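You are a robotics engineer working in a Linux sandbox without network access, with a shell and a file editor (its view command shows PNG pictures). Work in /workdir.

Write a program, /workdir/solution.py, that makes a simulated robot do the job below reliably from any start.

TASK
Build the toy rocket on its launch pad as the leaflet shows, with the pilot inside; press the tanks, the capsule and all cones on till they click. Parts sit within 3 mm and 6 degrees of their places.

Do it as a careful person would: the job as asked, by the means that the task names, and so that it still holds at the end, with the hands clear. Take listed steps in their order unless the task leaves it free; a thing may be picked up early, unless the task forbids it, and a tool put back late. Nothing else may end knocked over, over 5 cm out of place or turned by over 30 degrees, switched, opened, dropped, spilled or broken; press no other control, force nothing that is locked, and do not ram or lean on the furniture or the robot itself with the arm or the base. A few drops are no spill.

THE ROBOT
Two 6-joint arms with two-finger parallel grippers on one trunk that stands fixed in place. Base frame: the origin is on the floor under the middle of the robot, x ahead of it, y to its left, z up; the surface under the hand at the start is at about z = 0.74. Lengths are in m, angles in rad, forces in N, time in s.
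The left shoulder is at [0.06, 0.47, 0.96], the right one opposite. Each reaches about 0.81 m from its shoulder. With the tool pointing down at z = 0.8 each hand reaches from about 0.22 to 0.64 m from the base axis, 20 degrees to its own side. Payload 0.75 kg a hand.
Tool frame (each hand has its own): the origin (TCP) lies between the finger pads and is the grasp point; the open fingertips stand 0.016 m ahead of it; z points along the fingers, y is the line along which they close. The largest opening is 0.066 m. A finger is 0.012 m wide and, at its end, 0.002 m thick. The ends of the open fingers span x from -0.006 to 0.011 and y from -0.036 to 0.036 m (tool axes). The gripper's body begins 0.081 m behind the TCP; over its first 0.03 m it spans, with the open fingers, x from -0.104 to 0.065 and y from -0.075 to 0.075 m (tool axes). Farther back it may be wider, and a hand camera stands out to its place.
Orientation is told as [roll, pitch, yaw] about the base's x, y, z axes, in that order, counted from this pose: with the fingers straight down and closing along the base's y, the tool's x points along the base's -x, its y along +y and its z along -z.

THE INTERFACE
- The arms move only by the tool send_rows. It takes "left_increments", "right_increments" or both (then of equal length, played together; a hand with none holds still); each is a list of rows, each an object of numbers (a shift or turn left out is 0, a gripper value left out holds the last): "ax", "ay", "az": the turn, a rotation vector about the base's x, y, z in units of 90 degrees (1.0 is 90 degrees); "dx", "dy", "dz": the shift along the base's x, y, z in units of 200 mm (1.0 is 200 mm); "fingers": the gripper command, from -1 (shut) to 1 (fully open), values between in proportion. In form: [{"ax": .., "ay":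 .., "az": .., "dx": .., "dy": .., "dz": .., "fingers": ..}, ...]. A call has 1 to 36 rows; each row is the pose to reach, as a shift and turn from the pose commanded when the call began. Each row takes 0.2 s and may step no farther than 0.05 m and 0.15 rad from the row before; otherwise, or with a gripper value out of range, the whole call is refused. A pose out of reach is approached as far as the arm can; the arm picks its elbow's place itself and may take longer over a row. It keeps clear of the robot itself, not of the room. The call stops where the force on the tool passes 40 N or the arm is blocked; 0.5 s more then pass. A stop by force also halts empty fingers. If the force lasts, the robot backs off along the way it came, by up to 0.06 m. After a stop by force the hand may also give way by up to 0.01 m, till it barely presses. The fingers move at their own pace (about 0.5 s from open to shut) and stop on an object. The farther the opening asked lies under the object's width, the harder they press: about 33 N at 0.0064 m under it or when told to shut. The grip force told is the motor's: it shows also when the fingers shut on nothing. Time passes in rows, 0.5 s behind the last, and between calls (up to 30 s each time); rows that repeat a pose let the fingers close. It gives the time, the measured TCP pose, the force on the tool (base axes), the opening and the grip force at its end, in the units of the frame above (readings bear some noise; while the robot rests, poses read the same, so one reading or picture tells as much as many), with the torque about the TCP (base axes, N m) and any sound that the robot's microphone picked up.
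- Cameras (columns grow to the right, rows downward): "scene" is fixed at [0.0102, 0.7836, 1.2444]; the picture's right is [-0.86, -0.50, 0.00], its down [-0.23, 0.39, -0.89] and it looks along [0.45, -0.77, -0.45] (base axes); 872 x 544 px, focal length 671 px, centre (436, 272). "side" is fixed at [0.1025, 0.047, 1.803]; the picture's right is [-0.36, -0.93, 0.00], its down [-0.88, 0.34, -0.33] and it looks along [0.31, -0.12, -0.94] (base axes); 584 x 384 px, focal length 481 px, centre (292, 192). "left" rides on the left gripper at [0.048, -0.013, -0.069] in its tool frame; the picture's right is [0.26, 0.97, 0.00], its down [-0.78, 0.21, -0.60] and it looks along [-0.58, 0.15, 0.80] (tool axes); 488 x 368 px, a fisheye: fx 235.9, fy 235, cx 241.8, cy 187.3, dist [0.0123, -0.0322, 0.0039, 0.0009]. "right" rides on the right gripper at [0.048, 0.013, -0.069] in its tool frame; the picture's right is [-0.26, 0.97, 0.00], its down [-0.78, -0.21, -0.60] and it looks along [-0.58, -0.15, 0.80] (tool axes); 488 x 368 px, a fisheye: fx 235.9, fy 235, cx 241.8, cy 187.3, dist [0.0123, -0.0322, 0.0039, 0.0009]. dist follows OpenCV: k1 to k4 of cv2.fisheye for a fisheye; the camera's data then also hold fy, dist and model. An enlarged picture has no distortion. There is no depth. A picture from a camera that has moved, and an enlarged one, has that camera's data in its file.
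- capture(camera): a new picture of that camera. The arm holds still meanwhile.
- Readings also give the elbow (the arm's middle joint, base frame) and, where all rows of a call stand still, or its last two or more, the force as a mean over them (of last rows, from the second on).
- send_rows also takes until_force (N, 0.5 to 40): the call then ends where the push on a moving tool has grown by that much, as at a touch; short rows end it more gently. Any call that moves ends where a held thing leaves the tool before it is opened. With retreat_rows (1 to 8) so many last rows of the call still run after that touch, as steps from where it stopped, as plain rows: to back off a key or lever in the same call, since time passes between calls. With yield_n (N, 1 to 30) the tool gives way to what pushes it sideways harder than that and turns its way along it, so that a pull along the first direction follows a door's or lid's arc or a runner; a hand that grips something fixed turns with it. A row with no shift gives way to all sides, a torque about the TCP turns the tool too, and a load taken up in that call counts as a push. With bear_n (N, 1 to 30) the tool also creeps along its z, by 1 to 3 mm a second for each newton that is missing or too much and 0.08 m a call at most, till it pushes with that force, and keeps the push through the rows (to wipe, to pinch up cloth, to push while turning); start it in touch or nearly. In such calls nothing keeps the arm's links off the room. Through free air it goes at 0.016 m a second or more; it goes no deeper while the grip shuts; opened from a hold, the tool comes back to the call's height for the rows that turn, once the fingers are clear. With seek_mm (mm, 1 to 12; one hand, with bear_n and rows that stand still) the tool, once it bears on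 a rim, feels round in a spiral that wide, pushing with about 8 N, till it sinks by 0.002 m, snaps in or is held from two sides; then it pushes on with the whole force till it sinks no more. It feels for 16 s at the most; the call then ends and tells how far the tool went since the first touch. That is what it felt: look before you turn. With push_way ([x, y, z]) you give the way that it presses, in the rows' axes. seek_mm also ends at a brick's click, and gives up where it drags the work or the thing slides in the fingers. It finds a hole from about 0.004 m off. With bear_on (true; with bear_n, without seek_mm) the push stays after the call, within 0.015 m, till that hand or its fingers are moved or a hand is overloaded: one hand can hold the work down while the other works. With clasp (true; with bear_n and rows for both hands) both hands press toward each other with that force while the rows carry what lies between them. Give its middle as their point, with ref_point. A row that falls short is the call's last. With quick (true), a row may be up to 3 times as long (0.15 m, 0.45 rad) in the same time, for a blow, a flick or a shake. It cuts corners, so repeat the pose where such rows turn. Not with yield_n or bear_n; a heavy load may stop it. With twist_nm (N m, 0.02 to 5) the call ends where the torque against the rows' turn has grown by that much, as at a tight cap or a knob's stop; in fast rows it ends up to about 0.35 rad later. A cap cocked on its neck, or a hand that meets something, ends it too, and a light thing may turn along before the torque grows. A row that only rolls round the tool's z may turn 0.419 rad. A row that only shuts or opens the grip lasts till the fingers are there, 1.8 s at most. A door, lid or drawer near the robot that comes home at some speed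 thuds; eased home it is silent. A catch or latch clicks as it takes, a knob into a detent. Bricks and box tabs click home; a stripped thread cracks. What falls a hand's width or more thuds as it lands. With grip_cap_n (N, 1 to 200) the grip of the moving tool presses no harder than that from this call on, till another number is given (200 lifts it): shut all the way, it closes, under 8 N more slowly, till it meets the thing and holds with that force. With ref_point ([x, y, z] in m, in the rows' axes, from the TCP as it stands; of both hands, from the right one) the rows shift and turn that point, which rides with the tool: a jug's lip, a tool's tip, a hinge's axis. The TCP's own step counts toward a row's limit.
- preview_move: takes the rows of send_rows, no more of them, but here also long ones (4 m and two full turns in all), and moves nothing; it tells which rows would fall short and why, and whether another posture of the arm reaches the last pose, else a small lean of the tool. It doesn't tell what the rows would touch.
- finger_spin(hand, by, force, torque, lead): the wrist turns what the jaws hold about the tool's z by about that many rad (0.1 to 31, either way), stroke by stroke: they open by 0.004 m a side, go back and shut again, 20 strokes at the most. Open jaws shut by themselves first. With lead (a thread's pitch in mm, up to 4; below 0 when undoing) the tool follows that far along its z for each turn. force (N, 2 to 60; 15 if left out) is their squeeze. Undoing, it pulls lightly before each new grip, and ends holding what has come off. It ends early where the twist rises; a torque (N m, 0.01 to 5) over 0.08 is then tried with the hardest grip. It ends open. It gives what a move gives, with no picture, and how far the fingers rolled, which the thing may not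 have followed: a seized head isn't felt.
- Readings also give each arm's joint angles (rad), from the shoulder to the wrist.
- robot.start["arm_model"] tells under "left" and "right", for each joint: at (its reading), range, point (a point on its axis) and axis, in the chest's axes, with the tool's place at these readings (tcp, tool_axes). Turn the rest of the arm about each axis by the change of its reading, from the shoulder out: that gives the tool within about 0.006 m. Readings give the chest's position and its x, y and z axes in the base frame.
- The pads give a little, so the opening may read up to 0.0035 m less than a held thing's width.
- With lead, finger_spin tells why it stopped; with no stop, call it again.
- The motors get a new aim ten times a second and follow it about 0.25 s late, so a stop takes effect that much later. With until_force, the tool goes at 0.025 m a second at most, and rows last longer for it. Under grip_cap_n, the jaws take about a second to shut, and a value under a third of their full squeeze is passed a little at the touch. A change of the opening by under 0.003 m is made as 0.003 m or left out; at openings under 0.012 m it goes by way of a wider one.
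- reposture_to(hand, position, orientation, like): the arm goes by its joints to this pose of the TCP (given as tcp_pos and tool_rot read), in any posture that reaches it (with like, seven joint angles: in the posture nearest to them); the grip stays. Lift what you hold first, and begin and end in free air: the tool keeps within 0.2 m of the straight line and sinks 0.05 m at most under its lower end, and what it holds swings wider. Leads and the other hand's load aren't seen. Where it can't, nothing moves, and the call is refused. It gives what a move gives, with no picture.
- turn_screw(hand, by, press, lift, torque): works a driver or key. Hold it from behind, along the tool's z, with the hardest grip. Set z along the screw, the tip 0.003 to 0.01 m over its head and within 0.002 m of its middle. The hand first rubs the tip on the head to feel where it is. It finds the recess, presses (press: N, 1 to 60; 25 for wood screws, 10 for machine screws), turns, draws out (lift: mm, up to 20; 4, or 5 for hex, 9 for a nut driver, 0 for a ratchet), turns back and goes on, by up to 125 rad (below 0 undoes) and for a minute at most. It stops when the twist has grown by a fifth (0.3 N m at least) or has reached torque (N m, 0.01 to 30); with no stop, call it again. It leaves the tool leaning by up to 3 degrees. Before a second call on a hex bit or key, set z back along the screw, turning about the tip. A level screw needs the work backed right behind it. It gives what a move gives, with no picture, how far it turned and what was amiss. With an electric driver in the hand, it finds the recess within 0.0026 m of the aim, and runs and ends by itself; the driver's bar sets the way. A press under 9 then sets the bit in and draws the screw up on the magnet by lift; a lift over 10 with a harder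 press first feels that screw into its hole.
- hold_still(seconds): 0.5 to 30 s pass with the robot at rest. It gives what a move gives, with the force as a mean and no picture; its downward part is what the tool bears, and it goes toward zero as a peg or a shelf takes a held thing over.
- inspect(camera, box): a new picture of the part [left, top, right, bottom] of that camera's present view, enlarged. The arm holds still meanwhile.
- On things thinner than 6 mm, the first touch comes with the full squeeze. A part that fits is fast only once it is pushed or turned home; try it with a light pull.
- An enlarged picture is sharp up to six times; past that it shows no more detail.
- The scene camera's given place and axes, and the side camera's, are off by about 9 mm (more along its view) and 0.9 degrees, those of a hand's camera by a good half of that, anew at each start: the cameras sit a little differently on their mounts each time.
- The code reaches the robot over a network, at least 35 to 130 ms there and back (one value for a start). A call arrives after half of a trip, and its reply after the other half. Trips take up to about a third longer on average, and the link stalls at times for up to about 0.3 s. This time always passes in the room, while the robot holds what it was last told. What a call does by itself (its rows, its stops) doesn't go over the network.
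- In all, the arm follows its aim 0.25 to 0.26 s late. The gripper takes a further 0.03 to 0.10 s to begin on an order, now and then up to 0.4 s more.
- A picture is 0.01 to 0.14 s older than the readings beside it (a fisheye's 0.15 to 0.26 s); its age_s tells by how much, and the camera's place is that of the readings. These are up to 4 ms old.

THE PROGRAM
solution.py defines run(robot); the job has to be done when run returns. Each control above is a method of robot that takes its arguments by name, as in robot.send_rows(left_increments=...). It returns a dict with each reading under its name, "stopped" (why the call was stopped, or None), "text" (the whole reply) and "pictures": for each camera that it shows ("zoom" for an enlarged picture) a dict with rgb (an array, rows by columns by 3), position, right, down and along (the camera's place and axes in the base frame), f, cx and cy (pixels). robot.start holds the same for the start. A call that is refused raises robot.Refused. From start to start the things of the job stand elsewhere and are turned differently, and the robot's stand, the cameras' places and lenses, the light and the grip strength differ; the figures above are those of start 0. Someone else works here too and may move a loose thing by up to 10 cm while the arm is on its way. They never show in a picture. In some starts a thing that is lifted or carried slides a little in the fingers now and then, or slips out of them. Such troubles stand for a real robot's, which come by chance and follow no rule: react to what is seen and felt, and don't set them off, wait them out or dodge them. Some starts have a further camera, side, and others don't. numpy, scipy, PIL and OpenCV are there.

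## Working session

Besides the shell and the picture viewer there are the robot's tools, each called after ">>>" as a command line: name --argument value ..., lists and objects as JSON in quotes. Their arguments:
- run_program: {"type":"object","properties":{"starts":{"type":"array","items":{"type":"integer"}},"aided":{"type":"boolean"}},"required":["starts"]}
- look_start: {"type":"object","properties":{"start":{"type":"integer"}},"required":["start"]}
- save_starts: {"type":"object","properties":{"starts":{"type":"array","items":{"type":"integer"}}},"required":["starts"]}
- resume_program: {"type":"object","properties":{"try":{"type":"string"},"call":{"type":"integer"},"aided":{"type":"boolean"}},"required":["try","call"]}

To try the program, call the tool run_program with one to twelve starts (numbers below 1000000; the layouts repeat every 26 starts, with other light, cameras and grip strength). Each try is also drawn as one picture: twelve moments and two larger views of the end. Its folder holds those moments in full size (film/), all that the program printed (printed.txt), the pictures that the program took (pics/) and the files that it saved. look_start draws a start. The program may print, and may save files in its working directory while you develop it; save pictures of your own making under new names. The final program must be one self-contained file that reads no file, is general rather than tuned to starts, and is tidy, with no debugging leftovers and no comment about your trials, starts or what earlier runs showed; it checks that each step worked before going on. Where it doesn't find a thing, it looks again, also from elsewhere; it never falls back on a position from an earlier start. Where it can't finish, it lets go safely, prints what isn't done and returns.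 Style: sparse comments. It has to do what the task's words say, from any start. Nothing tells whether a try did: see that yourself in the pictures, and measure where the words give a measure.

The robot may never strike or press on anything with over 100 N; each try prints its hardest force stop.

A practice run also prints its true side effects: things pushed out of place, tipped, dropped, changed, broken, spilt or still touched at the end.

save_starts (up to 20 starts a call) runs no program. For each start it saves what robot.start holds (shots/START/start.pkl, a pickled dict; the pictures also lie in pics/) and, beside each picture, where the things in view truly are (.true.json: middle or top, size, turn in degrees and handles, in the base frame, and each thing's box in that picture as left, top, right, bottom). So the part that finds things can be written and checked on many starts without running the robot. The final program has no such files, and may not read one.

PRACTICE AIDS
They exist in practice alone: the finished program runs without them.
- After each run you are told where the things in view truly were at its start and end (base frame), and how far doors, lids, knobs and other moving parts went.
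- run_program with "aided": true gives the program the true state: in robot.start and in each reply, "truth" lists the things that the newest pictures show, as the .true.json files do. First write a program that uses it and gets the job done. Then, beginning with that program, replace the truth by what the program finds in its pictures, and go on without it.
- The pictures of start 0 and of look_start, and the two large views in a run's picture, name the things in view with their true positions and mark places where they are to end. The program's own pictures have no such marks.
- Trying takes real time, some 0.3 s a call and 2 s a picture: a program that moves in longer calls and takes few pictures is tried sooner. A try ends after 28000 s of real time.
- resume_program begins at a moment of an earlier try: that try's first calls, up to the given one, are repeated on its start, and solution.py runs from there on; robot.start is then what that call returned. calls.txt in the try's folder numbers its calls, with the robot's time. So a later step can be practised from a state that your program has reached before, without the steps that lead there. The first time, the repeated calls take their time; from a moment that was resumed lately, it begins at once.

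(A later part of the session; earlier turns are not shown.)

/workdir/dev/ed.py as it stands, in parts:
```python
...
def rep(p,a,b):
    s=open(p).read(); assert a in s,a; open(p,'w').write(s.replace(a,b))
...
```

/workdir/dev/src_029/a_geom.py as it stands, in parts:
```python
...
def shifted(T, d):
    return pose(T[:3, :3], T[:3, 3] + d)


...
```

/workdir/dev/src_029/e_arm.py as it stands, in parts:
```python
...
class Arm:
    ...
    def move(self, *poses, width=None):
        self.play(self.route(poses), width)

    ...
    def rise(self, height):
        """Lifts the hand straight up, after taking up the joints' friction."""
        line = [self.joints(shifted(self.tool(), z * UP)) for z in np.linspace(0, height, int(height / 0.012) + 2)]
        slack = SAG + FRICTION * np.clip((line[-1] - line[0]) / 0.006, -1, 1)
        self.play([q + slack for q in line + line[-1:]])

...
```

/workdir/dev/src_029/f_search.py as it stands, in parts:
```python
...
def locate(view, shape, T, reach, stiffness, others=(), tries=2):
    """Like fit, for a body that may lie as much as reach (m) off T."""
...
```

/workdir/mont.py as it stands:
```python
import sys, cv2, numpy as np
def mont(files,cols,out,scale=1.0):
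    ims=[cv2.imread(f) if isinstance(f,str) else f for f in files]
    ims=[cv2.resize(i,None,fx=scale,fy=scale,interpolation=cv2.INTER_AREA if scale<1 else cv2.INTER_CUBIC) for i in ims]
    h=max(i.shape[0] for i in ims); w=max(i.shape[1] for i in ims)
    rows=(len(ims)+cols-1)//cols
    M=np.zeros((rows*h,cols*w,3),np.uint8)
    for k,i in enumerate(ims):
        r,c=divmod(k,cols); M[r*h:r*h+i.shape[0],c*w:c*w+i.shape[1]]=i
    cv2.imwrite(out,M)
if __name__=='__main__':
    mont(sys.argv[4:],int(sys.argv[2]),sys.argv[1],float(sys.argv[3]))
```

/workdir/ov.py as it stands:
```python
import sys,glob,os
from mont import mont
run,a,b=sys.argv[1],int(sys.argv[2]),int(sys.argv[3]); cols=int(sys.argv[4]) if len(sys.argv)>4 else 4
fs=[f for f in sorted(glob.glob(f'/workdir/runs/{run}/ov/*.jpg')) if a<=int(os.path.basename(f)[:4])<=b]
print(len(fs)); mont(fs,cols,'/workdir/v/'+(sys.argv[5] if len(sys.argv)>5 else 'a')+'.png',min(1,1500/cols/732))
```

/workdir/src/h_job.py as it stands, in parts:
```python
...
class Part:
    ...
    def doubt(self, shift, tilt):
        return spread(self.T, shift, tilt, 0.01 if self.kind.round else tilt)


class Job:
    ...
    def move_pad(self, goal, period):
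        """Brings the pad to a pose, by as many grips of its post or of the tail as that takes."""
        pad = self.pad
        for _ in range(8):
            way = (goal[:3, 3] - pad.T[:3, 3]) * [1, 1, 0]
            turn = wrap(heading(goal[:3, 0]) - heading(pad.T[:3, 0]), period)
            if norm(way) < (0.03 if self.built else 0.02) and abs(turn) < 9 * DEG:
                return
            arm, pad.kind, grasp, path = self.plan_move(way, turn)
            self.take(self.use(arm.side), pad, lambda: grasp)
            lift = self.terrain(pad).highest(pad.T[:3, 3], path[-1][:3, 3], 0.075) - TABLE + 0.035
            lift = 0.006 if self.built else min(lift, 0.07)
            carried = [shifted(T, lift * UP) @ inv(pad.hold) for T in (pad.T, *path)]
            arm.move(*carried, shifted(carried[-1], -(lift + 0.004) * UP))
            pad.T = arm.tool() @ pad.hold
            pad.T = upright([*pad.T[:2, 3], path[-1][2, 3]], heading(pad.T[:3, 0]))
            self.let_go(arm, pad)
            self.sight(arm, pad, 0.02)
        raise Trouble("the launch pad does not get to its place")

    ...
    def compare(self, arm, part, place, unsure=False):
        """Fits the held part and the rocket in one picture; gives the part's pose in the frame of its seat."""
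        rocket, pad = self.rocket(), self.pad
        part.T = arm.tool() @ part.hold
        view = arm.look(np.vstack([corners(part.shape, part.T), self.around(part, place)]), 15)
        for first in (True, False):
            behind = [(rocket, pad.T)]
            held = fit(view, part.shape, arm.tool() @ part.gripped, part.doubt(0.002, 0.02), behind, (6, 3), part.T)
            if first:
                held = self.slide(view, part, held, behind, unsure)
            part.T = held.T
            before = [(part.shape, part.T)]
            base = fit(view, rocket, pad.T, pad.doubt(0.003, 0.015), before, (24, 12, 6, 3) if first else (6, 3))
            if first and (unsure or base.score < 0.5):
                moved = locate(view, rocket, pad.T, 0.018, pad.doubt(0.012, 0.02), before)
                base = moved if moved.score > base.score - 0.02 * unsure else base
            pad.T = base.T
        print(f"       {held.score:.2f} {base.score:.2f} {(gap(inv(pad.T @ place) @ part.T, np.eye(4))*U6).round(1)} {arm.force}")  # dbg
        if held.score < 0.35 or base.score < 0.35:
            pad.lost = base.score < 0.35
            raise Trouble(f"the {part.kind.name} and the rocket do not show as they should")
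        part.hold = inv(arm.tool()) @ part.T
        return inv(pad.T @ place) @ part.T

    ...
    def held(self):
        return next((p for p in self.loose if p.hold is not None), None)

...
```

```bash
cd /workdir; cat dev/main.py dev/ed.py build.py dev/dbg.py dev/t_fall.py
```

```text
import sys; sys.path.insert(0,'/workdir/dev')
from dbg import *
def run(robot):
    out=sys.stdout; sys.stdout=open('log.txt','w',buffering=1)
    job,fresh=begin(robot); end='ALL DONE'
    try:
        if fresh:
            job.persist(job.explore)
            print(job.pad.T[:3,3],heading(job.pad.T[:3,0])/DEG,(np.array(job.marks[0].misses())*1e3).round(1))
            print([(p.kind.name,(p.T[:2,3]*1e3).round().astype(int).tolist()) for p in job.loose])
            save(job,'explored')
        if not job.built:
            job.persist(job.move_pad,job.station(),np.pi); print(job.pad.T[:3,3],heading(job.pad.T[:3,0])/DEG); save(job,'pad')
        todo=[(KINDS[n],ss) for n,ss in STEPS for s in ss][len(job.built):]
        for kind,s in todo:
            job.persist(job.add,kind,s); save(job,kind.name)
        job.persist(job.leave)
    except Exception: end=traceback.format_exc(); print(end); end=end[-120:]
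    flush(); sys.stdout=out
    print(len(job.built),'built;',sum(l.startswith('Trouble') for l in open('log.txt')),'troubles;',end)
_bg=vis.best_grasp
def bg(arm,kind,T,place,terrain,failed=()):
    c,G=_bg(arm,kind,T,place,terrain,failed)
    if c>12 or G[2,0]>0: print(f'     plan {kind.name} {c:.1f} tilt {-np.arcsin(G[2,0])/DEG:.0f} q {(arm.joints(T@G)/DEG).round()}')
    return c,G
vis.best_grasp=bg
def sub(p,a,b,new):
    s=open(p).read(); i=s.index(a); j=s.index(b,i) if b else len(s); open(p,'w').write(s[:i]+new+s[j:])
def rep(p,a,b):
    s=open(p).read(); assert a in s,a; open(p,'w').write(s.replace(a,b))
J,A,G,F,D,C,B=['/workdir/src/'+n+'.py' for n in('h_job','e_arm','g_plan','f_search','d_vision','c_models','b_shapes')]
import glob
head='''"""Builds the toy rocket on its launch pad.

The hand cameras find the parts by fitting their outlines, the pad serves to calibrate the arms, and each
part is lined up with its seat in pictures that show both before it is lowered and pressed home.
"""
'''
s=head+''.join(open(f).read() for f in sorted(glob.glob('/workdir/src/*.py')))
s=''.join(l for l in s.splitlines(True) if not l.rstrip().endswith('# dbg'))
open('/workdir/solution.py','w').write(s); compile(s,'solution.py','exec'); print(len(s.splitlines()),'lines')
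"""dev only: logging hooks and checkpoints"""
import vis
from vis import *
from wrap import Logged
import traceback,resource
ST={'robot':None,'k':0,'ov':True,'last':{}}
_fit=vis.fit
def fit_(view,shape,T,stiffness,others=(),reaches=(16,8,4,3),start=None):
    f=_fit(view,shape,T,stiffness,others,reaches,start); f.shape=shape; f.others=others
    L=view.__dict__.setdefault('fits',{}); key=id(shape)
    if key not in L or f.score>L[key].score-0.03 or len(reaches)==2: L[key]=f
    return f
vis.fit=fit_
_look=Arm.look
def flush():
    v=ST.pop('view',None)
    if v is None or not getattr(v,'fits',None) or not ST['ov']: return
    fs=list(v.fits.values()); v.fits={}
    im=draw(v,[(f.shape,v.C@f.T) for f in fs],k=1.5,others=[(v.hand[0],v.C@v.hand[1])])
    cv2.putText(im,f"{v.n} "+' '.join(f'{f.score:.2f}' for f in fs),(5,20),0,0.7,(0,255,255),2)
    os.makedirs('ov',exist_ok=True); cv2.imwrite(f'ov/{v.n:04d}.jpg',im)
    pickle.dump((v.picture|{'rgb':None},v.pose,v.hand[1],v.width,v.arm.gain,[(next((k for k,s in SHAPES.items() if s is f.shape),'rocket'),f.T) for f in fs],[(k.name,T) for k,T in ST['job'].built]),open(f'ov/{v.n:04d}.pkl','wb'))
def look(self,*a,**k):
    flush(); v=_look(self,*a,**k); v.n=self.robot.n; ST['view']=v; return v
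Arm.look=look
def save(job,tag):
    robot=ST['robot']; flush()
    keep=[(a.robot,a.lens.colours,a.lens.rgb) for a in job.arms.values()]
    for a in job.arms.values(): a.robot=a.lens.colours=a.lens.rgb=None
    class P(pickle.Pickler):
        def persistent_id(s,o):
            if isinstance(o,Kind): return ('K',o.name)
            if isinstance(o,Shape):
                for k,v in SHAPES.items():
                    if v is o: return ('S',k)
    P(open(f'ck_{robot.n}.pkl','wb')).dump(job)
    for a,k in zip(job.arms.values(),keep): a.robot,a.lens.colours,a.lens.rgb=k
    print(f'== {tag} call {robot.n} cpu {time.process_time():.0f} wall {time.time()-ST["t0"]:.0f} mem {resource.getrusage(0).ru_maxrss>>10}',flush=True)
def load(f):
    class U(vis._U):
        def persistent_load(s,p): return (KINDS if p[0]=='K' else SHAPES)[p[1]]
    return U(open(f,'rb')).load()
def begin(robot):
    ST['t0']=time.time()
    if 'arm_model' in robot.start and robot.start['clock']==0:
        robot=Logged(robot); job=Job(robot); fresh=True
    else:
        fs=[f for f in glob.glob('/workdir/runs/*/ck_*.pkl') if os.path.getmtime(f)>time.time()-12*3600]
        want=open('/workdir/dev/resume.txt').read().split()
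        f=f'/workdir/runs/{want[0]}/ck_{want[1]}.pkl'
        robot=Logged(robot,int(want[1])); job=load(f); fresh=False
        for a in job.arms.values(): a.robot=robot
    ST['robot']=robot; ST['job']=job
    return job,fresh
def reload_view(run,n):
    pic,P,tool,w,gain,fits,built=unpickle(f'/workdir/runs/{run}/ov/{n:04d}.pkl')
    if True:
        fs=sorted(glob.glob(f'/workdir/runs/{run}/pics/*.json'),key=lambda f:norm(np.array(json.load(open(f))['position'])-pic['position'])+abs(json.load(open(f))['f']-pic['f'])); f=[fs[0][:-4]+'png']
    pic['rgb']=cv2.imread(f[0])[...,::-1].copy(); v=View(pic,gain); v.pose=P; v.C=inv(P); v.hand=(fingers(w),tool); v.width=w
    rocket=Shape(Placed(SHAPES['pad'],np.eye(4)),*(Placed(SHAPES[k],T) for k,T in built))
    return v,dict(fits),rocket

def pack(v): return (v.picture,v.arm.gain,v.pose,v.hand[1],v.width,v.arm.side)
def unpack(p):
    pic,g,P,tool,w,side=p; v=View(pic,g); v.pose=P; v.C=inv(P); v.hand=(fingers(w),tool); v.width=w; v.side=side; return v
_play=Arm.play
def play(self,qs,*a,**k):
    q0=self.q; a0=self.aim
    try: _play(self,qs,*a,**k)
    finally:
        with open('lag.txt','a') as f: print(self.robot.n,self.sign,*np.r_[q0,(qs[-3] if len(qs)>2 else a0),self.aim,self.q,self.force,self.width].round(5),file=f)
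Arm.play=play
from dbg import *
def pictures(run,side,last=4,skip=0):
    fs=sorted(glob.glob(f'/workdir/runs/{run}/pics/*_{side}.json'),key=lambda f:int(os.path.basename(f).split('_')[0]))
    out=[]
    for f in fs[len(fs)-last-skip:len(fs)-skip]:
        j=json.load(open(f)); j['rgb']=cv2.imread(f[:-4]+'png')[...,::-1].copy(); out.append(j)
    return out
def case(run,side='right',skip=0):
    job=load(sorted(glob.glob(f'/workdir/runs/{run}/ck_*.pkl'),key=lambda f:int(f.split('_')[-1][:-4]))[-1]); arm=job.arms[side]; vs=[]
    for pic in pictures(run,side,4,skip):
        v=View(pic,arm.gain); v.q=arm.chain.inverse(v.told@inv(arm.mount)); v.arm,v.width=arm,OPEN; vs.append(arm.placed(v))
    return job,arm,vs
def crops(vs,shape,T,r=45,k=4):
    out=[]
    for v in vs:
        im=draw(v,[(shape,v.C@T)],k=k,others=[(v.hand[0],v.C@v.hand[1])]); u,w=(v.project(apply(v.C@T,shape.middle)[None])[0]*k).astype(int)
        out.append(np.pad(im,((2*r*k,)*2,(2*r*k,)*2,(0,0)))[max(w+r*k,0):,max(u+r*k,0):][:2*r*k,:2*r*k])
    return np.hstack([cv2.resize(o,(360,360)) if o.size else np.zeros((360,360,3),'u1') for o in out])
if __name__=='__main__':
  rows=[]
  for run,skip in (('030_start44',0),('029_start17',0)):
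    job,arm,vs=case(run,skip=skip)
    print(json.load(open(sorted(glob.glob(f'/workdir/runs/{run}/pics/*.json'))[-1])).keys(), len(vs))
    kind=KINDS['fin']; shape=kind.shape; sv=Survey(vs); grid=Survey.grid(0.)
    x,y,_=np.moveaxis(grid-job.origin,-1,0)
    region=(np.abs(x+.04)<.25)&(np.abs(y*arm.sign-.29)<.27)
    for p,r in [(job.pad,.075)]+[(p,.02) for p in job.loose if p.kind is not kind]: region&=np.linalg.norm((grid-p.middle())[...,:2],axis=-1)>r
    st=[pose(about_z(h)@rot([s*np.pi/2,0,0]),[0,0,.008])@pose(None,-shape.middle) for h in np.arange(12)*30*DEG for s in(-1,1)]
    t=time.time(); c=sv.find(shape,kind.colour,st,region,4); print(time.time()-t,[apply(T,shape.middle).round(3) for T in c])
    views=[(v,v.C,[v.hand]) for v in vs]
    mid=apply(c[0],shape.middle); t=time.time()
    leans=[np.zeros(3)]+[.45*level(a) for a in np.arange(4)*np.pi/2]
    starts=[pose(rot(l)@S[:3,:3],mid)@pose(None,-shape.middle) for S in st for l in leans]
    fits=sorted((Fit(shape,T,views,T,spread(T,.008,.25,.25),(6,4,3)) for T in starts),key=lambda f:-f.score); print(time.time()-t)
    for f in fits[:6]: print(round(f.score,2),round(f.count),apply(f.T,shape.middle).round(3),f.T[:3,0].round(2),f.T[:3,1].round(2))
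    rows.append(crops(vs,shape,fits[0].T))
  cv2.imwrite('/workdir/v/a.png',np.vstack(rows))
```

```bash
cd /workdir; for d in runs/02[5-9]_* runs/030_*; do if grep -q "left the tool" $d/log.txt 2>/dev/null; then echo "## $d"; awk '/^==/{last=$2" "$4} /^Trouble/{print last": "$0}' $d/log.txt | head -8; tail -1 $d/log.txt; fi; done; cat dev/vis.py | head -40; cat dev/wrap.py
```

```text
## runs/028_start17
fin 159: Trouble: the right arm stopped in row 5 (right hand): the held thing left the tool; the commanded pose is now the measured one.
fin 159: Trouble: the fin and the rocket do not show as they should.
fin 159: Trouble: the fin and the rocket do not show as they should.
fin 159: Trouble: the fin and the rocket do not show as they should.
fin 159: Trouble: the fin and the rocket do not show as they should.
fin 159: Trouble: the fin and the rocket do not show as they should.

## runs/029_start17
fin 200: Trouble: the right arm stopped in row 5 (right hand): the held thing left the tool; the commanded pose is now the measured one.
fin 200: Trouble: the fin is not where it was.
fin 200: Trouble: the fin is not where it was.
fin 200: Trouble: the fin is not where it was.
fin 200: Trouble: the fin is not where it was.
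fin 200: Trouble: the fin is not where it was.

## runs/030_start44
fin 213: Trouble: the right arm stopped in row 5 (right hand): the held thing left the tool; the commanded pose is now the measured one.
fin 213: Trouble: no fin is in sight.
fin 213: Trouble: no fin is in sight.
fin 213: Trouble: no fin is in sight.
fin 213: Trouble: no fin is in sight.
fin 213: Trouble: no fin is in sight.

import os,pickle,sys,time,glob,json
for _p in sorted(glob.glob(os.environ.get('SRC','/workdir/src')+'/*.py')): exec(compile(open(_p).read(),_p,'exec'))
np.set_printoptions(precision=4,suppress=True,linewidth=200,legacy='1.25')
def draw(view,bodies,k=2,others=(),gamma=0.7):
    im=cv2.resize(np.clip(255*(view.rgb/255)**gamma,0,255).astype('u1')[...,::-1],None,fx=k,fy=k,interpolation=cv2.INTER_CUBIC).copy()
    for i,(s,T) in enumerate(bodies):
        l=Outline(view,s,T,[b for j,b in enumerate(bodies) if j!=i]+list(others),pixels=5)
        for p,st in zip(l.uv,l.strong):
            cv2.circle(im,tuple(np.round(((p+0.5)*k-0.5)*16).astype(int)),12,(0,255,0) if st else (255,0,255),-1,cv2.LINE_AA,4)
    return im
sys.path.insert(0,'/workdir')
from mont import mont
U6=np.array([1e3]*3+[1/DEG]*3)
class _U(pickle.Unpickler):
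    def find_class(s,m,n): return globals()[n] if n in globals() and m in('vis','solution','__main__','program') else super().find_class(m,n)
def unpickle(f): return _U(open(f,'rb')).load()
def review(picture,arm,q,width):
    v=View(picture,arm.gain); v.arm,v.q,v.width=arm,q,width; return arm.placed(v)
import re,time
class Logged:
    """dev wrapper: counts calls, prints unusual reply text"""
    STD=re.compile(r'^(clock|left_|right_|chest|(left|right) joints allow|stops so far)')
    def __init__(s,robot,n=0): s.r=robot; s.start=robot.start; s.Refused=robot.Refused; s.n=n; s.t=0; s.quiet=False
    def __getattr__(s,k):
        if k.startswith('__') or k=='r': raise AttributeError(k)
        f=getattr(s.r,k)
        def call(**kw):
            t=time.time(); s.n+=1; r=f(**kw); s.t+=time.time()-t
            if k not in('capture','inspect'):
                x=[l for l in r['text'].split('\n') if l.strip() and not s.STD.match(l)]
                if x: print(f'   [{s.n} {k}]',' | '.join(x)[:300])
            return r
        return call
```

```bash
cd /workdir; grep -l "left the tool" runs/*/log.txt runs/*/printed.txt runs/*/calls.txt 2>/dev/null; echo; for d in runs/02[4-9]_* runs/030_*; do n=$(grep -c "^Trouble" $d/log.txt 2>/dev/null); if [ "$n" != "0" ]; then echo "## $d $(grep -c '^==' $d/log.txt)"; awk '/^==/{last=$2" "$4} /^Trouble/{print last": "substr($0,10,70)}' $d/log.txt | uniq | head -3; fi; done; ls runs/030_start44
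```

```text
runs/024_start3/log.txt
runs/024_start5/log.txt
runs/028_start17/log.txt
runs/029_start17/log.txt
runs/030_start44/log.txt
runs/013_start5/printed.txt

## runs/024_start0 3
pad 44: the bell is not where it was.
bell 95: the tail is not where it was.
## runs/024_start11 5
tail 105: the fin is not on the rocket.
tail 105: the fin is not down.
tail 105: the fin is not where it was.
## runs/024_start24 6
explored 34: the fingers did not close on the pad.
explored 34: the pad is not where it was.
tail 186: the fin is not where it was.
## runs/024_start3 16
explored 34: the pad is not where it was.
pad 108: the left arm stopped in row 5 (left hand): the held thing left the too
pad 108: the bell is not where it was.
## runs/024_start5 1
explored 32: the left arm stopped in row 17 (left hand): the held thing left the to
explored 32: the pad is not where it was.
## runs/024_start9 16
fin 179: the fin does not line up.
fin 239: the fin is not where it was.
adapter 533: the capsule is not where it was.
## runs/025_start0 
## runs/025_start1 
## runs/025_start10 
## runs/025_start13 
## runs/025_start15 
## runs/025_start2 
## runs/025_start4 
## runs/025_start6 
## runs/025_start7 
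## runs/025_start8 
## runs/026_start0 17
capsule 529: the pilot is not where it was.
## runs/026_start1 19
explored 34: the fingers did not close on the pad.
pad 87: the bell and the rocket do not show as they should.
booster 386: the booster is not where it was.
## runs/026_start2 17
explored 34: the fingers did not close on the pad.
booster 324: the fingers did not close on the booster.
capsule 522: the pilot is not where it was.
## runs/026_start24 17
fuel 273: the fingers did not close on the booster.
booster 311: the fingers did not close on the booster.
yoke 368: the right arm does not get there.
## runs/026_start4 17
explored 34: the fingers did not close on the pad.
capsule 494: the pilot is not where it was.
## runs/026_start5 10
booster 326: the fingers did not close on the booster.
## runs/026_start6 19
explored 34: the fingers did not close on the pad.
booster 339: the fingers did not close on the booster.
## runs/026_start7 17
capsule 481: the pilot is not where it was.
## runs/026_start8 19
fuel 335: the fingers did not close on the booster.
booster 373: the fingers did not close on the booster.
## runs/027_start0 7
fin 242: the fin does not go in.
## runs/027_start10 19
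explored 35: the pad is not where it was.
## runs/027_start12 19
fin 242: the fin does not go in.
## runs/027_start9 7
fin 223: the fin does not go in.
## runs/028_start13 19
cone 373: the fingers did not close on the cone.
cone 373: the right arm does not get there.
## runs/028_start14 19
cone 374: the cone is not where it was.
## runs/028_start15 19
oxygen 413: the adapter is not where it was.
## runs/028_start17 6
fin 159: the right arm stopped in row 5 (right hand): the held thing left the t
fin 159: the fin and the rocket do not show as they should.
## runs/028_start20 19
cone 417: the oxygen is not where it was.
## runs/028_start22 19
capsule 491: the pilot does not go in.
## runs/029_start17 7
fin 200: the right arm stopped in row 5 (right hand): the held thing left the t
fin 200: the fin is not where it was.
## runs/029_start23 11
fuel 291: the right arm stopped in row 7 (right hand): the arm was blocked (uppe
booster 363: the yoke does not go in.
booster 363: the yoke is not on the rocket.
## runs/029_start25 11
tail 96: the fingers did not close on the fin.
fin 237: the fin is not where it was.
booster 366: the yoke does not go in.
## runs/029_start27 1
explored 34: the fingers did not close on the pad.
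## runs/029_start32 19
pad 59: the bell is not where it was.
## runs/030_start23 10
booster 333: the booster and the rocket do not show as they should.
## runs/030_start25 10
booster 331: the booster and the rocket do not show as they should.
## runs/030_start40 19
explored 37: the pad is not where it was.
explored 37: the right arm stopped in row 5 (right hand): the force on the tool pas
explored 37: the right arm stopped in row 6 (right hand): the force on the tool pas
## runs/030_start44 7
fin 213: the right arm stopped in row 5 (right hand): the held thing left the t
fin 213: no fin is in sight.
## runs/030_start51 10
booster 373: the booster and the rocket do not show as they should.
calls.txt
ck_124.pkl
ck_147.pkl
ck_213.pkl
ck_35.pkl
ck_45.pkl
ck_72.pkl
ck_96.pkl
film
film.png
lag.txt
log.txt
ov
pics
printed.txt
solution.pygrep: runs/025_start0/log.txt: No such file or directory
awk: fatal: cannot open file `runs/025_start0/log.txt' for reading: No such file or directory
grep: runs/025_start1/log.txt: No such file or directory
awk: fatal: cannot open file `runs/025_start1/log.txt' for reading: No such file or directory
grep: runs/025_start10/log.txt: No such file or directory
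awk: fatal: cannot open file `runs/025_start10/log.txt' for reading: No such file or directory
grep: runs/025_start13/log.txt: No such file or directory
awk: fatal: cannot open file `runs/025_start13/log.txt' for reading: No such file or directory
grep: runs/025_start15/log.txt: No such file or directory
awk: fatal: cannot open file `runs/025_start15/log.txt' for reading: No such file or directory
grep: runs/025_start2/log.txt: No such file or directory
awk: fatal: cannot open file `runs/025_start2/log.txt' for reading: No such file or directory
grep: runs/025_start4/log.txt: No such file or directory
awk: fatal: cannot open file `runs/025_start4/log.txt' for reading: No such file or directory
grep: runs/025_start6/log.txt: No such file or directory
awk: fatal: cannot open file `runs/025_start6/log.txt' for reading: No such file or directory
grep: runs/025_start7/log.txt: No such file or directory
awk: fatal: cannot open file `runs/025_start7/log.txt' for reading: No such file or directory
grep: runs/025_start8/log.txt: No such file or directory
awk: fatal: cannot open file `runs/025_start8/log.txt' for reading: No such file or directory
```

```bash
cd /workdir/dev; cp -r ../src src_030; cat > /tmp/x.py <<'EOF'
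from ed import *
rep(J,"""            if first and (unsure or base.score < 0.5):
                moved = locate(view, rocket, pad.T, 0.018, pad.doubt(0.012, 0.02), before)
                base = moved if moved.score > base.score - 0.02 * unsure else base
            pad.T = base.T
""","""            if base.count < 25 and (inv(pad.T @ place) @ part.T)[2, 3] > part.kind.entry + 0.025:
                base.score = 1.0
                break
            if first and (unsure or base.score < 0.5):
                moved = locate(view, rocket, pad.T, 0.018, pad.doubt(0.012, 0.02), before)
                base = moved if moved.score > base.score - 0.02 * unsure else base
            pad.T = base.T
""")
EOF
sed -n '/def compare/,/def line_up/p' ../src/h_job.py | head -5; cd ..; grep -n -B6 -A2 "^Trouble" runs/030_start23/log.txt | head -40;  grep -n -B12 -A6 "^Trouble" runs/030_start40/log.txt | head -70
```

```text
    def compare(self, arm, part, place, unsure=False):
        """Fits the held part and the rocket in one picture; gives the part's pose in the frame of its seat."""
        rocket, pad = self.rocket(), self.pad
        part.T = arm.tool() @ part.hold
        view = arm.look(np.vstack([corners(part.shape, part.T), self.around(part, place)]), 15)
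168-== booster call 333 cpu 88 wall 886 mem 259
169-     sight booster 0.75 [ 7.9  1.2 -4.7 -0.3  0.   0. ]
170-     sight booster 0.77 [ 0.3  0.3 -0.2  0.1 -0.1 -0. ]
171-     sight booster 0.71 [ 1.  -0.9 -0.9 -0.2  0.   0. ]
172-     sight booster 0.72 [-0.8  0.7  0.7  0.1  0.2 -0. ]
173-       0.76 0.00 [  5.2   9.8 137.3   1.1  -1.2   0.4] [-1.6 -1.   1.6]
174:Trouble: the booster and the rocket do not show as they should.
175-     pad found 0.10 [-27.  -3.  13.  -1.  -2.  42.]
176-     pad found 0.60 [ 0. -1.  2.  1. -0.  0.]
177-       0.75 0.00 [  5.6   9.1 141.2   1.   -1.5   0.3] [0.5 2.5 3.4]
178:Trouble: the booster and the rocket do not show as they should.
179-     pad found 0.10 [-15.   8.  -9.  -3.  -1.  14.]
180-     pad found 0.60 [-0. -0.  0. -0. -0. -0.]
181-       0.76 0.00 [  5.9   8.2 137.1   1.1  -1.2  -0.1] [-4. -4. -1.]
182:Trouble: the booster and the rocket do not show as they should.
183-     pad found 0.10 [-26.  -0.  10.  -2.  -1.  41.]
184-     pad found 0.61 [ 0.  0. -0.  0. -0.  0.]
185-       0.76 0.00 [  8.2   8.1 141.    1.3  -1.5   0.2] [1.6 1.7 2.8]
186:Trouble: the booster and the rocket do not show as they should.
187-     pad found 0.10 [-27.  -2.   3.  -1.  -1. -79.]
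188-     pad found 0.61 [-0. -1.  0. -0. -0. -0.]
189-       0.76 0.00 [ 13.4  12.6 141.5   2.6  -4.5   0.1] [-4.1 -5.5 -0.3]
190:Trouble: the booster and the rocket do not show as they should.
191-     pad found 0.10 [-21.   1.   6.   1.  -2. -75.]
192-     pad found 0.60 [ 0.  0. -0.  0.  0.  0.]
193-       0.76 0.00 [ 13.1  10.9 143.3   2.5  -4.6  -0.3] [-1.4  0.   2.4]
194:Trouble: the booster and the rocket do not show as they should.
195-Traceback (most recent call last):
196-  File "solution.py", line 16, in run
1-[ 0.5781 -0.0362  0.7388] 102.89484082895436 [0.1 0.1 1.7 0.6 0.3 2.  0.5]
2-[('bell', [684, 403]), ('tail', [485, 309]), ('fuel', [474, 184]), ('oxygen', [526, 391]), ('adapter', [559, 270]), ('capsule', [558, 182]), ('pilot', [667, 176]), ('nose', [615, 186]), ('fin', [488, -202]), ('fin', [518, -329]), ('fin', [466, -319]), ('fin', [540, -211]), ('booster', [669, -217]), ('booster', [632, -414]), ('yoke', [610, -309]), ('cone', [449, -413]), ('cone', [423, -286])]
3-== explored call 37 cpu 31 wall 151 mem 256
4-     move 14.3 [-0.146  0.003  0.   ] 37 0.016
5-     sight pad 0.07 [  8.4 -26.5  -2.4   0.3   0.1   0.1]
6:Trouble: the pad is not where it was.
7-     pad found 0.70 [ 85. -41.  -0.  -0.  -0.   3.]
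8-     move 32.3 [-0.231  0.044  0.   ] 34 0.016
9-     sight pad 0.67 [ 2.2 -0.5  0.2 -0.  -0.1 -0.1]
10-     sight pad 0.62 [-0.1 -0.2  0.4  0.1  0.1  0.2]
11-     sight pad 0.63 [-0.1  0.1 -0.2 -0.   0.  -0. ]
12-   [51 send_rows] stopped in row 5 (right hand): the force on the tool passed its limit at 40 N (the readings are from after the stop); the commanded pose is now the measured one
13:Trouble: the right arm stopped in row 5 (right hand): the force on the tool passed its limit at 40 N (the readings are from after the stop); the commanded pose is now the measured one.
14-     pad found 0.68 [ 2.  3.  0.  3. -5.  0.]
15-     move 21.4 [-0.214  0.056  0.   ] 34 0.016
16-     sight pad 0.67 [ 2.5 -1.   0.3 -0.2 -0.2 -0.1]
17-     sight pad 0.63 [0.2 0.1 0.4 0.1 0.1 0.1]
18-   [63 send_rows] stopped in row 6 (right hand): the force on the tool passed its limit at 40 N (the readings are from after the stop); the commanded pose is now the measured one
19:Trouble: the right arm stopped in row 6 (right hand): the force on the tool passed its limit at 40 N (the readings are from after the stop); the commanded pose is now the measured one.
20-     pad found 0.69 [ 3.  2. -0.  3. -5.  1.]
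21-     move 14.5 [-0.196  0.066  0.   ] 34 0.016
22-     sight pad 0.68 [ 1.5 -0.4 -0.7 -0.1 -0.1 -0.1]
23-     sight pad 0.67 [ 0.1 -0.4  0.3  0.   0.1  0.1]
24-     sight pad 0.71 [ 0.   0.3  0.6  0.1 -0.1 -0. ]
25-     move 4.0 [-0.     0.005 -0.   ] 35 0.016
--
163-       0.71 0.63 [ 5.5 -5.3 29.2  0.2  0.1  0. ] [0.8 1.6 2.6]
164-       0.67 0.54 [-2.2 -1.2 18.2  0.1  0.4 -1.9] [-0.5  1.4  3. ]
165-       0.67 0.55 [-1.  -0.7 18.6 -0.1  0.2  0.1] [1.1 2.4 2.9]
166-       0.69 0.54 [-1.6 -0.2 20.  -0.3  0.9 -0.2] [1.  2.5 2.7]
167-       0.67 0.54 [-0.9  0.3 18.3  0.   0.2  0.2] [-1.  -0.4  1.5]
168-     enter
169-       0.67 0.54 [-1.1 -0.2  7.6  0.2  0.7  0.3] [2.2 1.9 3.1]
170-     down
171-       0.64 0.54 [-1.  -0.1  0.7  0.2  0.9  0.2] [0.7 1.7 5.3]
172-     check [-0.5 -0.5  1.3  0.8 -0.8 -0. ] 0.48 0.67
173-== booster call 344 cpu 87 wall 820 mem 256
174-     sight booster 0.42 [-13.5 -12.5   3.2  -0.3   0.5  -0. ]
175:Trouble: the booster is not where it was.
176-     sight booster 0.74 [-1.3 -0.1 -1.6 -0.1  0.2  0. ]
177-     sight booster 0.71 [ 0.7  0.1  0.9  0.1 -0.2  0. ]
178-       0.77 0.57 [ -8.5   1.6 136.   -0.7  -0.6   1.6] [0.1 1.3 2.9]
179-       0.72 0.45 [-9.6  2.5 30.7  0.6 -1.  -1.4] [0.3 1.3 1.1]
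180-       0.70 0.46 [-0.5  0.9 18.9  0.4 -0.2 -0.1] [-0.3  0.   2.1]
181-       0.70 0.46 [-0.2 -0.7 18.8 -0.3  0.   1. ] [0.3 2.9 3.1]
```

```bash
cd /workdir; awk '$1>=44 && $1<=76' runs/030_start40/lag.txt | awk '{printf "%s %s | aim ",$1,$2; for(i=15;i<=20;i++) printf "%.3f ",$i; printf "| q "; for(i=21;i<=26;i++) printf "%.3f ",$i; printf "| F "; for(i=27;i<=30;i++) printf "%s ",$i; print ""}'; python ov.py 030_start40 40 66 4; grep -n "side eff\|hardest" -A3 runs/030_start40/printed.txt | head
```

```text
44 -1 | aim 0.657 1.016 0.899 -0.696 0.487 0.938 | q 0.665 1.032 0.896 -0.696 0.500 0.938 | F -0.6 0.2 2.4 0.038 
46 -1 | aim 0.654 1.092 0.876 -0.771 0.445 1.019 | q 0.661 1.103 0.879 -0.774 0.452 1.021 | F 2.4 1.2 2.4 0.038 
48 -1 | aim 0.652 1.087 0.882 -0.761 0.436 1.008 | q 0.659 1.096 0.885 -0.755 0.444 1.006 | F 1.2 1.4 2.5 0.038 
50 -1 | aim 0.652 1.087 0.882 -0.761 0.436 1.008 | q 0.659 1.098 0.885 -0.755 0.441 1.005 | F -4.2 -0.9 4.7 0.0157 
51 -1 | aim 0.661 1.045 0.937 -0.630 0.533 0.888 | q 0.661 1.045 0.937 -0.630 0.533 0.888 | F -14.1 -11.3 3.5 0.0158 
52 -1 | aim 0.661 1.045 0.937 -0.630 0.533 0.888 | q 0.662 1.046 0.935 -0.638 0.527 0.894 | F -9.5 -7.3 3.7 0.0298 
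53 -1 | aim 0.662 0.873 0.850 -0.457 0.748 0.673 | q 0.662 0.920 0.808 -0.451 0.758 0.660 | F -1.5 -1.1 -4.4 0.0298 
55 -1 | aim 0.602 0.567 0.968 -0.016 1.364 0.053 | q 0.609 0.604 0.969 -0.024 1.365 0.060 | F 11.2 8.6 2.0 0.0298 
58 -1 | aim 0.660 0.927 1.075 -0.829 0.428 1.092 | q 0.667 0.937 1.077 -0.828 0.431 1.092 | F 2.5 2.1 2.0 0.0378 
60 -1 | aim 0.657 1.004 1.056 -0.942 0.391 1.209 | q 0.664 1.013 1.063 -0.949 0.389 1.218 | F 2.0 2.8 1.8 0.0378 
62 -1 | aim 0.657 1.004 1.056 -0.942 0.391 1.209 | q 0.663 1.015 1.060 -0.935 0.391 1.204 | F -3.8 -3.3 3.9 0.0157 
63 -1 | aim 0.671 0.962 1.111 -0.760 0.466 1.029 | q 0.671 0.962 1.111 -0.760 0.466 1.029 | F -13.1 -9.6 3.6 0.0158 
64 -1 | aim 0.671 0.962 1.111 -0.760 0.466 1.029 | q 0.671 0.963 1.103 -0.751 0.466 1.011 | F -9.0 -7.8 2.6 0.0298 
65 -1 | aim 0.671 0.820 1.076 -0.572 0.602 0.805 | q 0.671 0.855 1.058 -0.568 0.605 0.796 | F -0.7 0.2 -4.8 0.0298 
67 -1 | aim 0.608 0.474 1.123 -0.018 1.302 0.059 | q 0.613 0.505 1.143 -0.018 1.302 0.061 | F -1.3 0.2 -4.3 0.0298 
70 -1 | aim 0.650 0.885 1.081 -0.535 0.538 0.805 | q 0.656 0.896 1.081 -0.526 0.546 0.799 | F 1.1 1.0 2.8 0.0378 
72 -1 | aim 0.649 0.955 1.079 -0.607 0.478 0.884 | q 0.656 0.967 1.077 -0.601 0.487 0.880 | F 2.2 1.0 2.5 0.0378 
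74 -1 | aim 0.649 0.955 1.079 -0.607 0.478 0.884 | q 0.656 0.967 1.079 -0.602 0.483 0.880 | F 3.0 3.2 4.4 0.0157 
75 -1 | aim 1.036 0.730 1.586 -1.147 0.557 1.745 | q 1.035 0.718 1.600 -1.150 0.569 1.756 | F -11.4 -14.5 17.0 0.0158 
76 -1 | aim 1.032 0.713 1.599 -1.151 0.566 1.755 | q 1.037 0.718 1.599 -1.152 0.574 1.761 | F -0.7 -0.2 7.3 0.0157 
7
```

View /workdir/v/a.png

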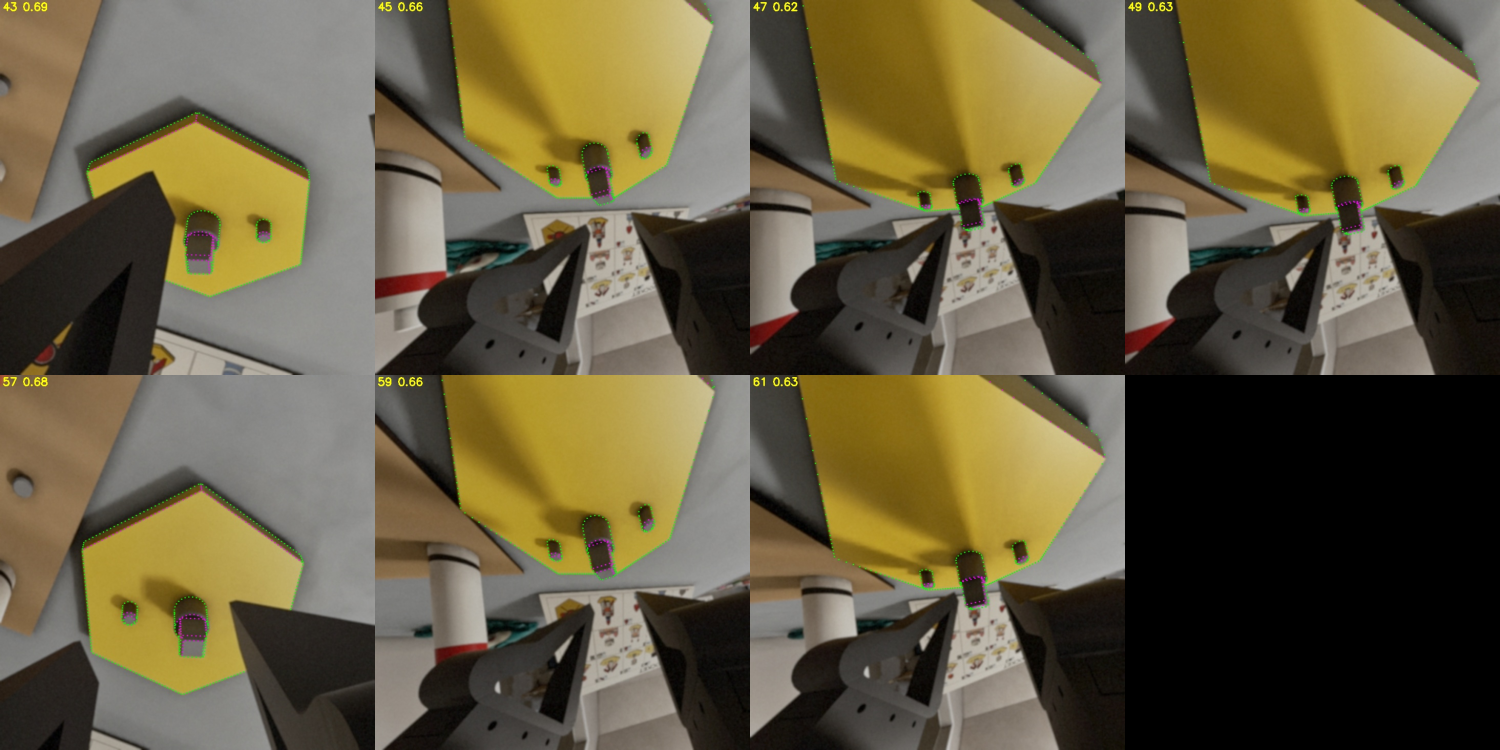

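```bash
cd /workdir/dev; cat > /tmp/x.py <<'EOF'
from ed import *
rep(J,"""            if first and (unsure or base.score < 0.5):
                moved""","""            hidden = base.count < 25 and (inv(pad.T @ place) @ part.T)[2, 3] > part.kind.entry + 0.025
            if first and not hidden and (unsure or base.score < 0.5):
                moved""")
rep(J,"""            pad.T = base.T
        print(f"       {held""","""            pad.T = pad.T if hidden else base.T
        print(f"       {held""")
rep(J,"""        if held.score < 0.35 or base.score < 0.35:
            pad.lost = base.score < 0.35
""","""        pad.lost = base.score < 0.35 and not hidden
        if held.score < 0.35 or pad.lost:
""")
rep(J,"""            arm.move(*carried, shifted(carried[-1], -(lift + 0.004) * UP))
""","""            if not self.built:
                arm.rise(lift - 0.01)
            arm.move(*carried, shifted(carried[-1], -(lift + 0.004) * UP))
""")
EOF
PYTHONPATH=. python /tmp/x.py; cd ..; python build.py; grep -n "U6\|# dbg" solution.py; awk 'length>120' solution.py | wc -l; python -c "import solution"
```

```text
1832 lines
6
```

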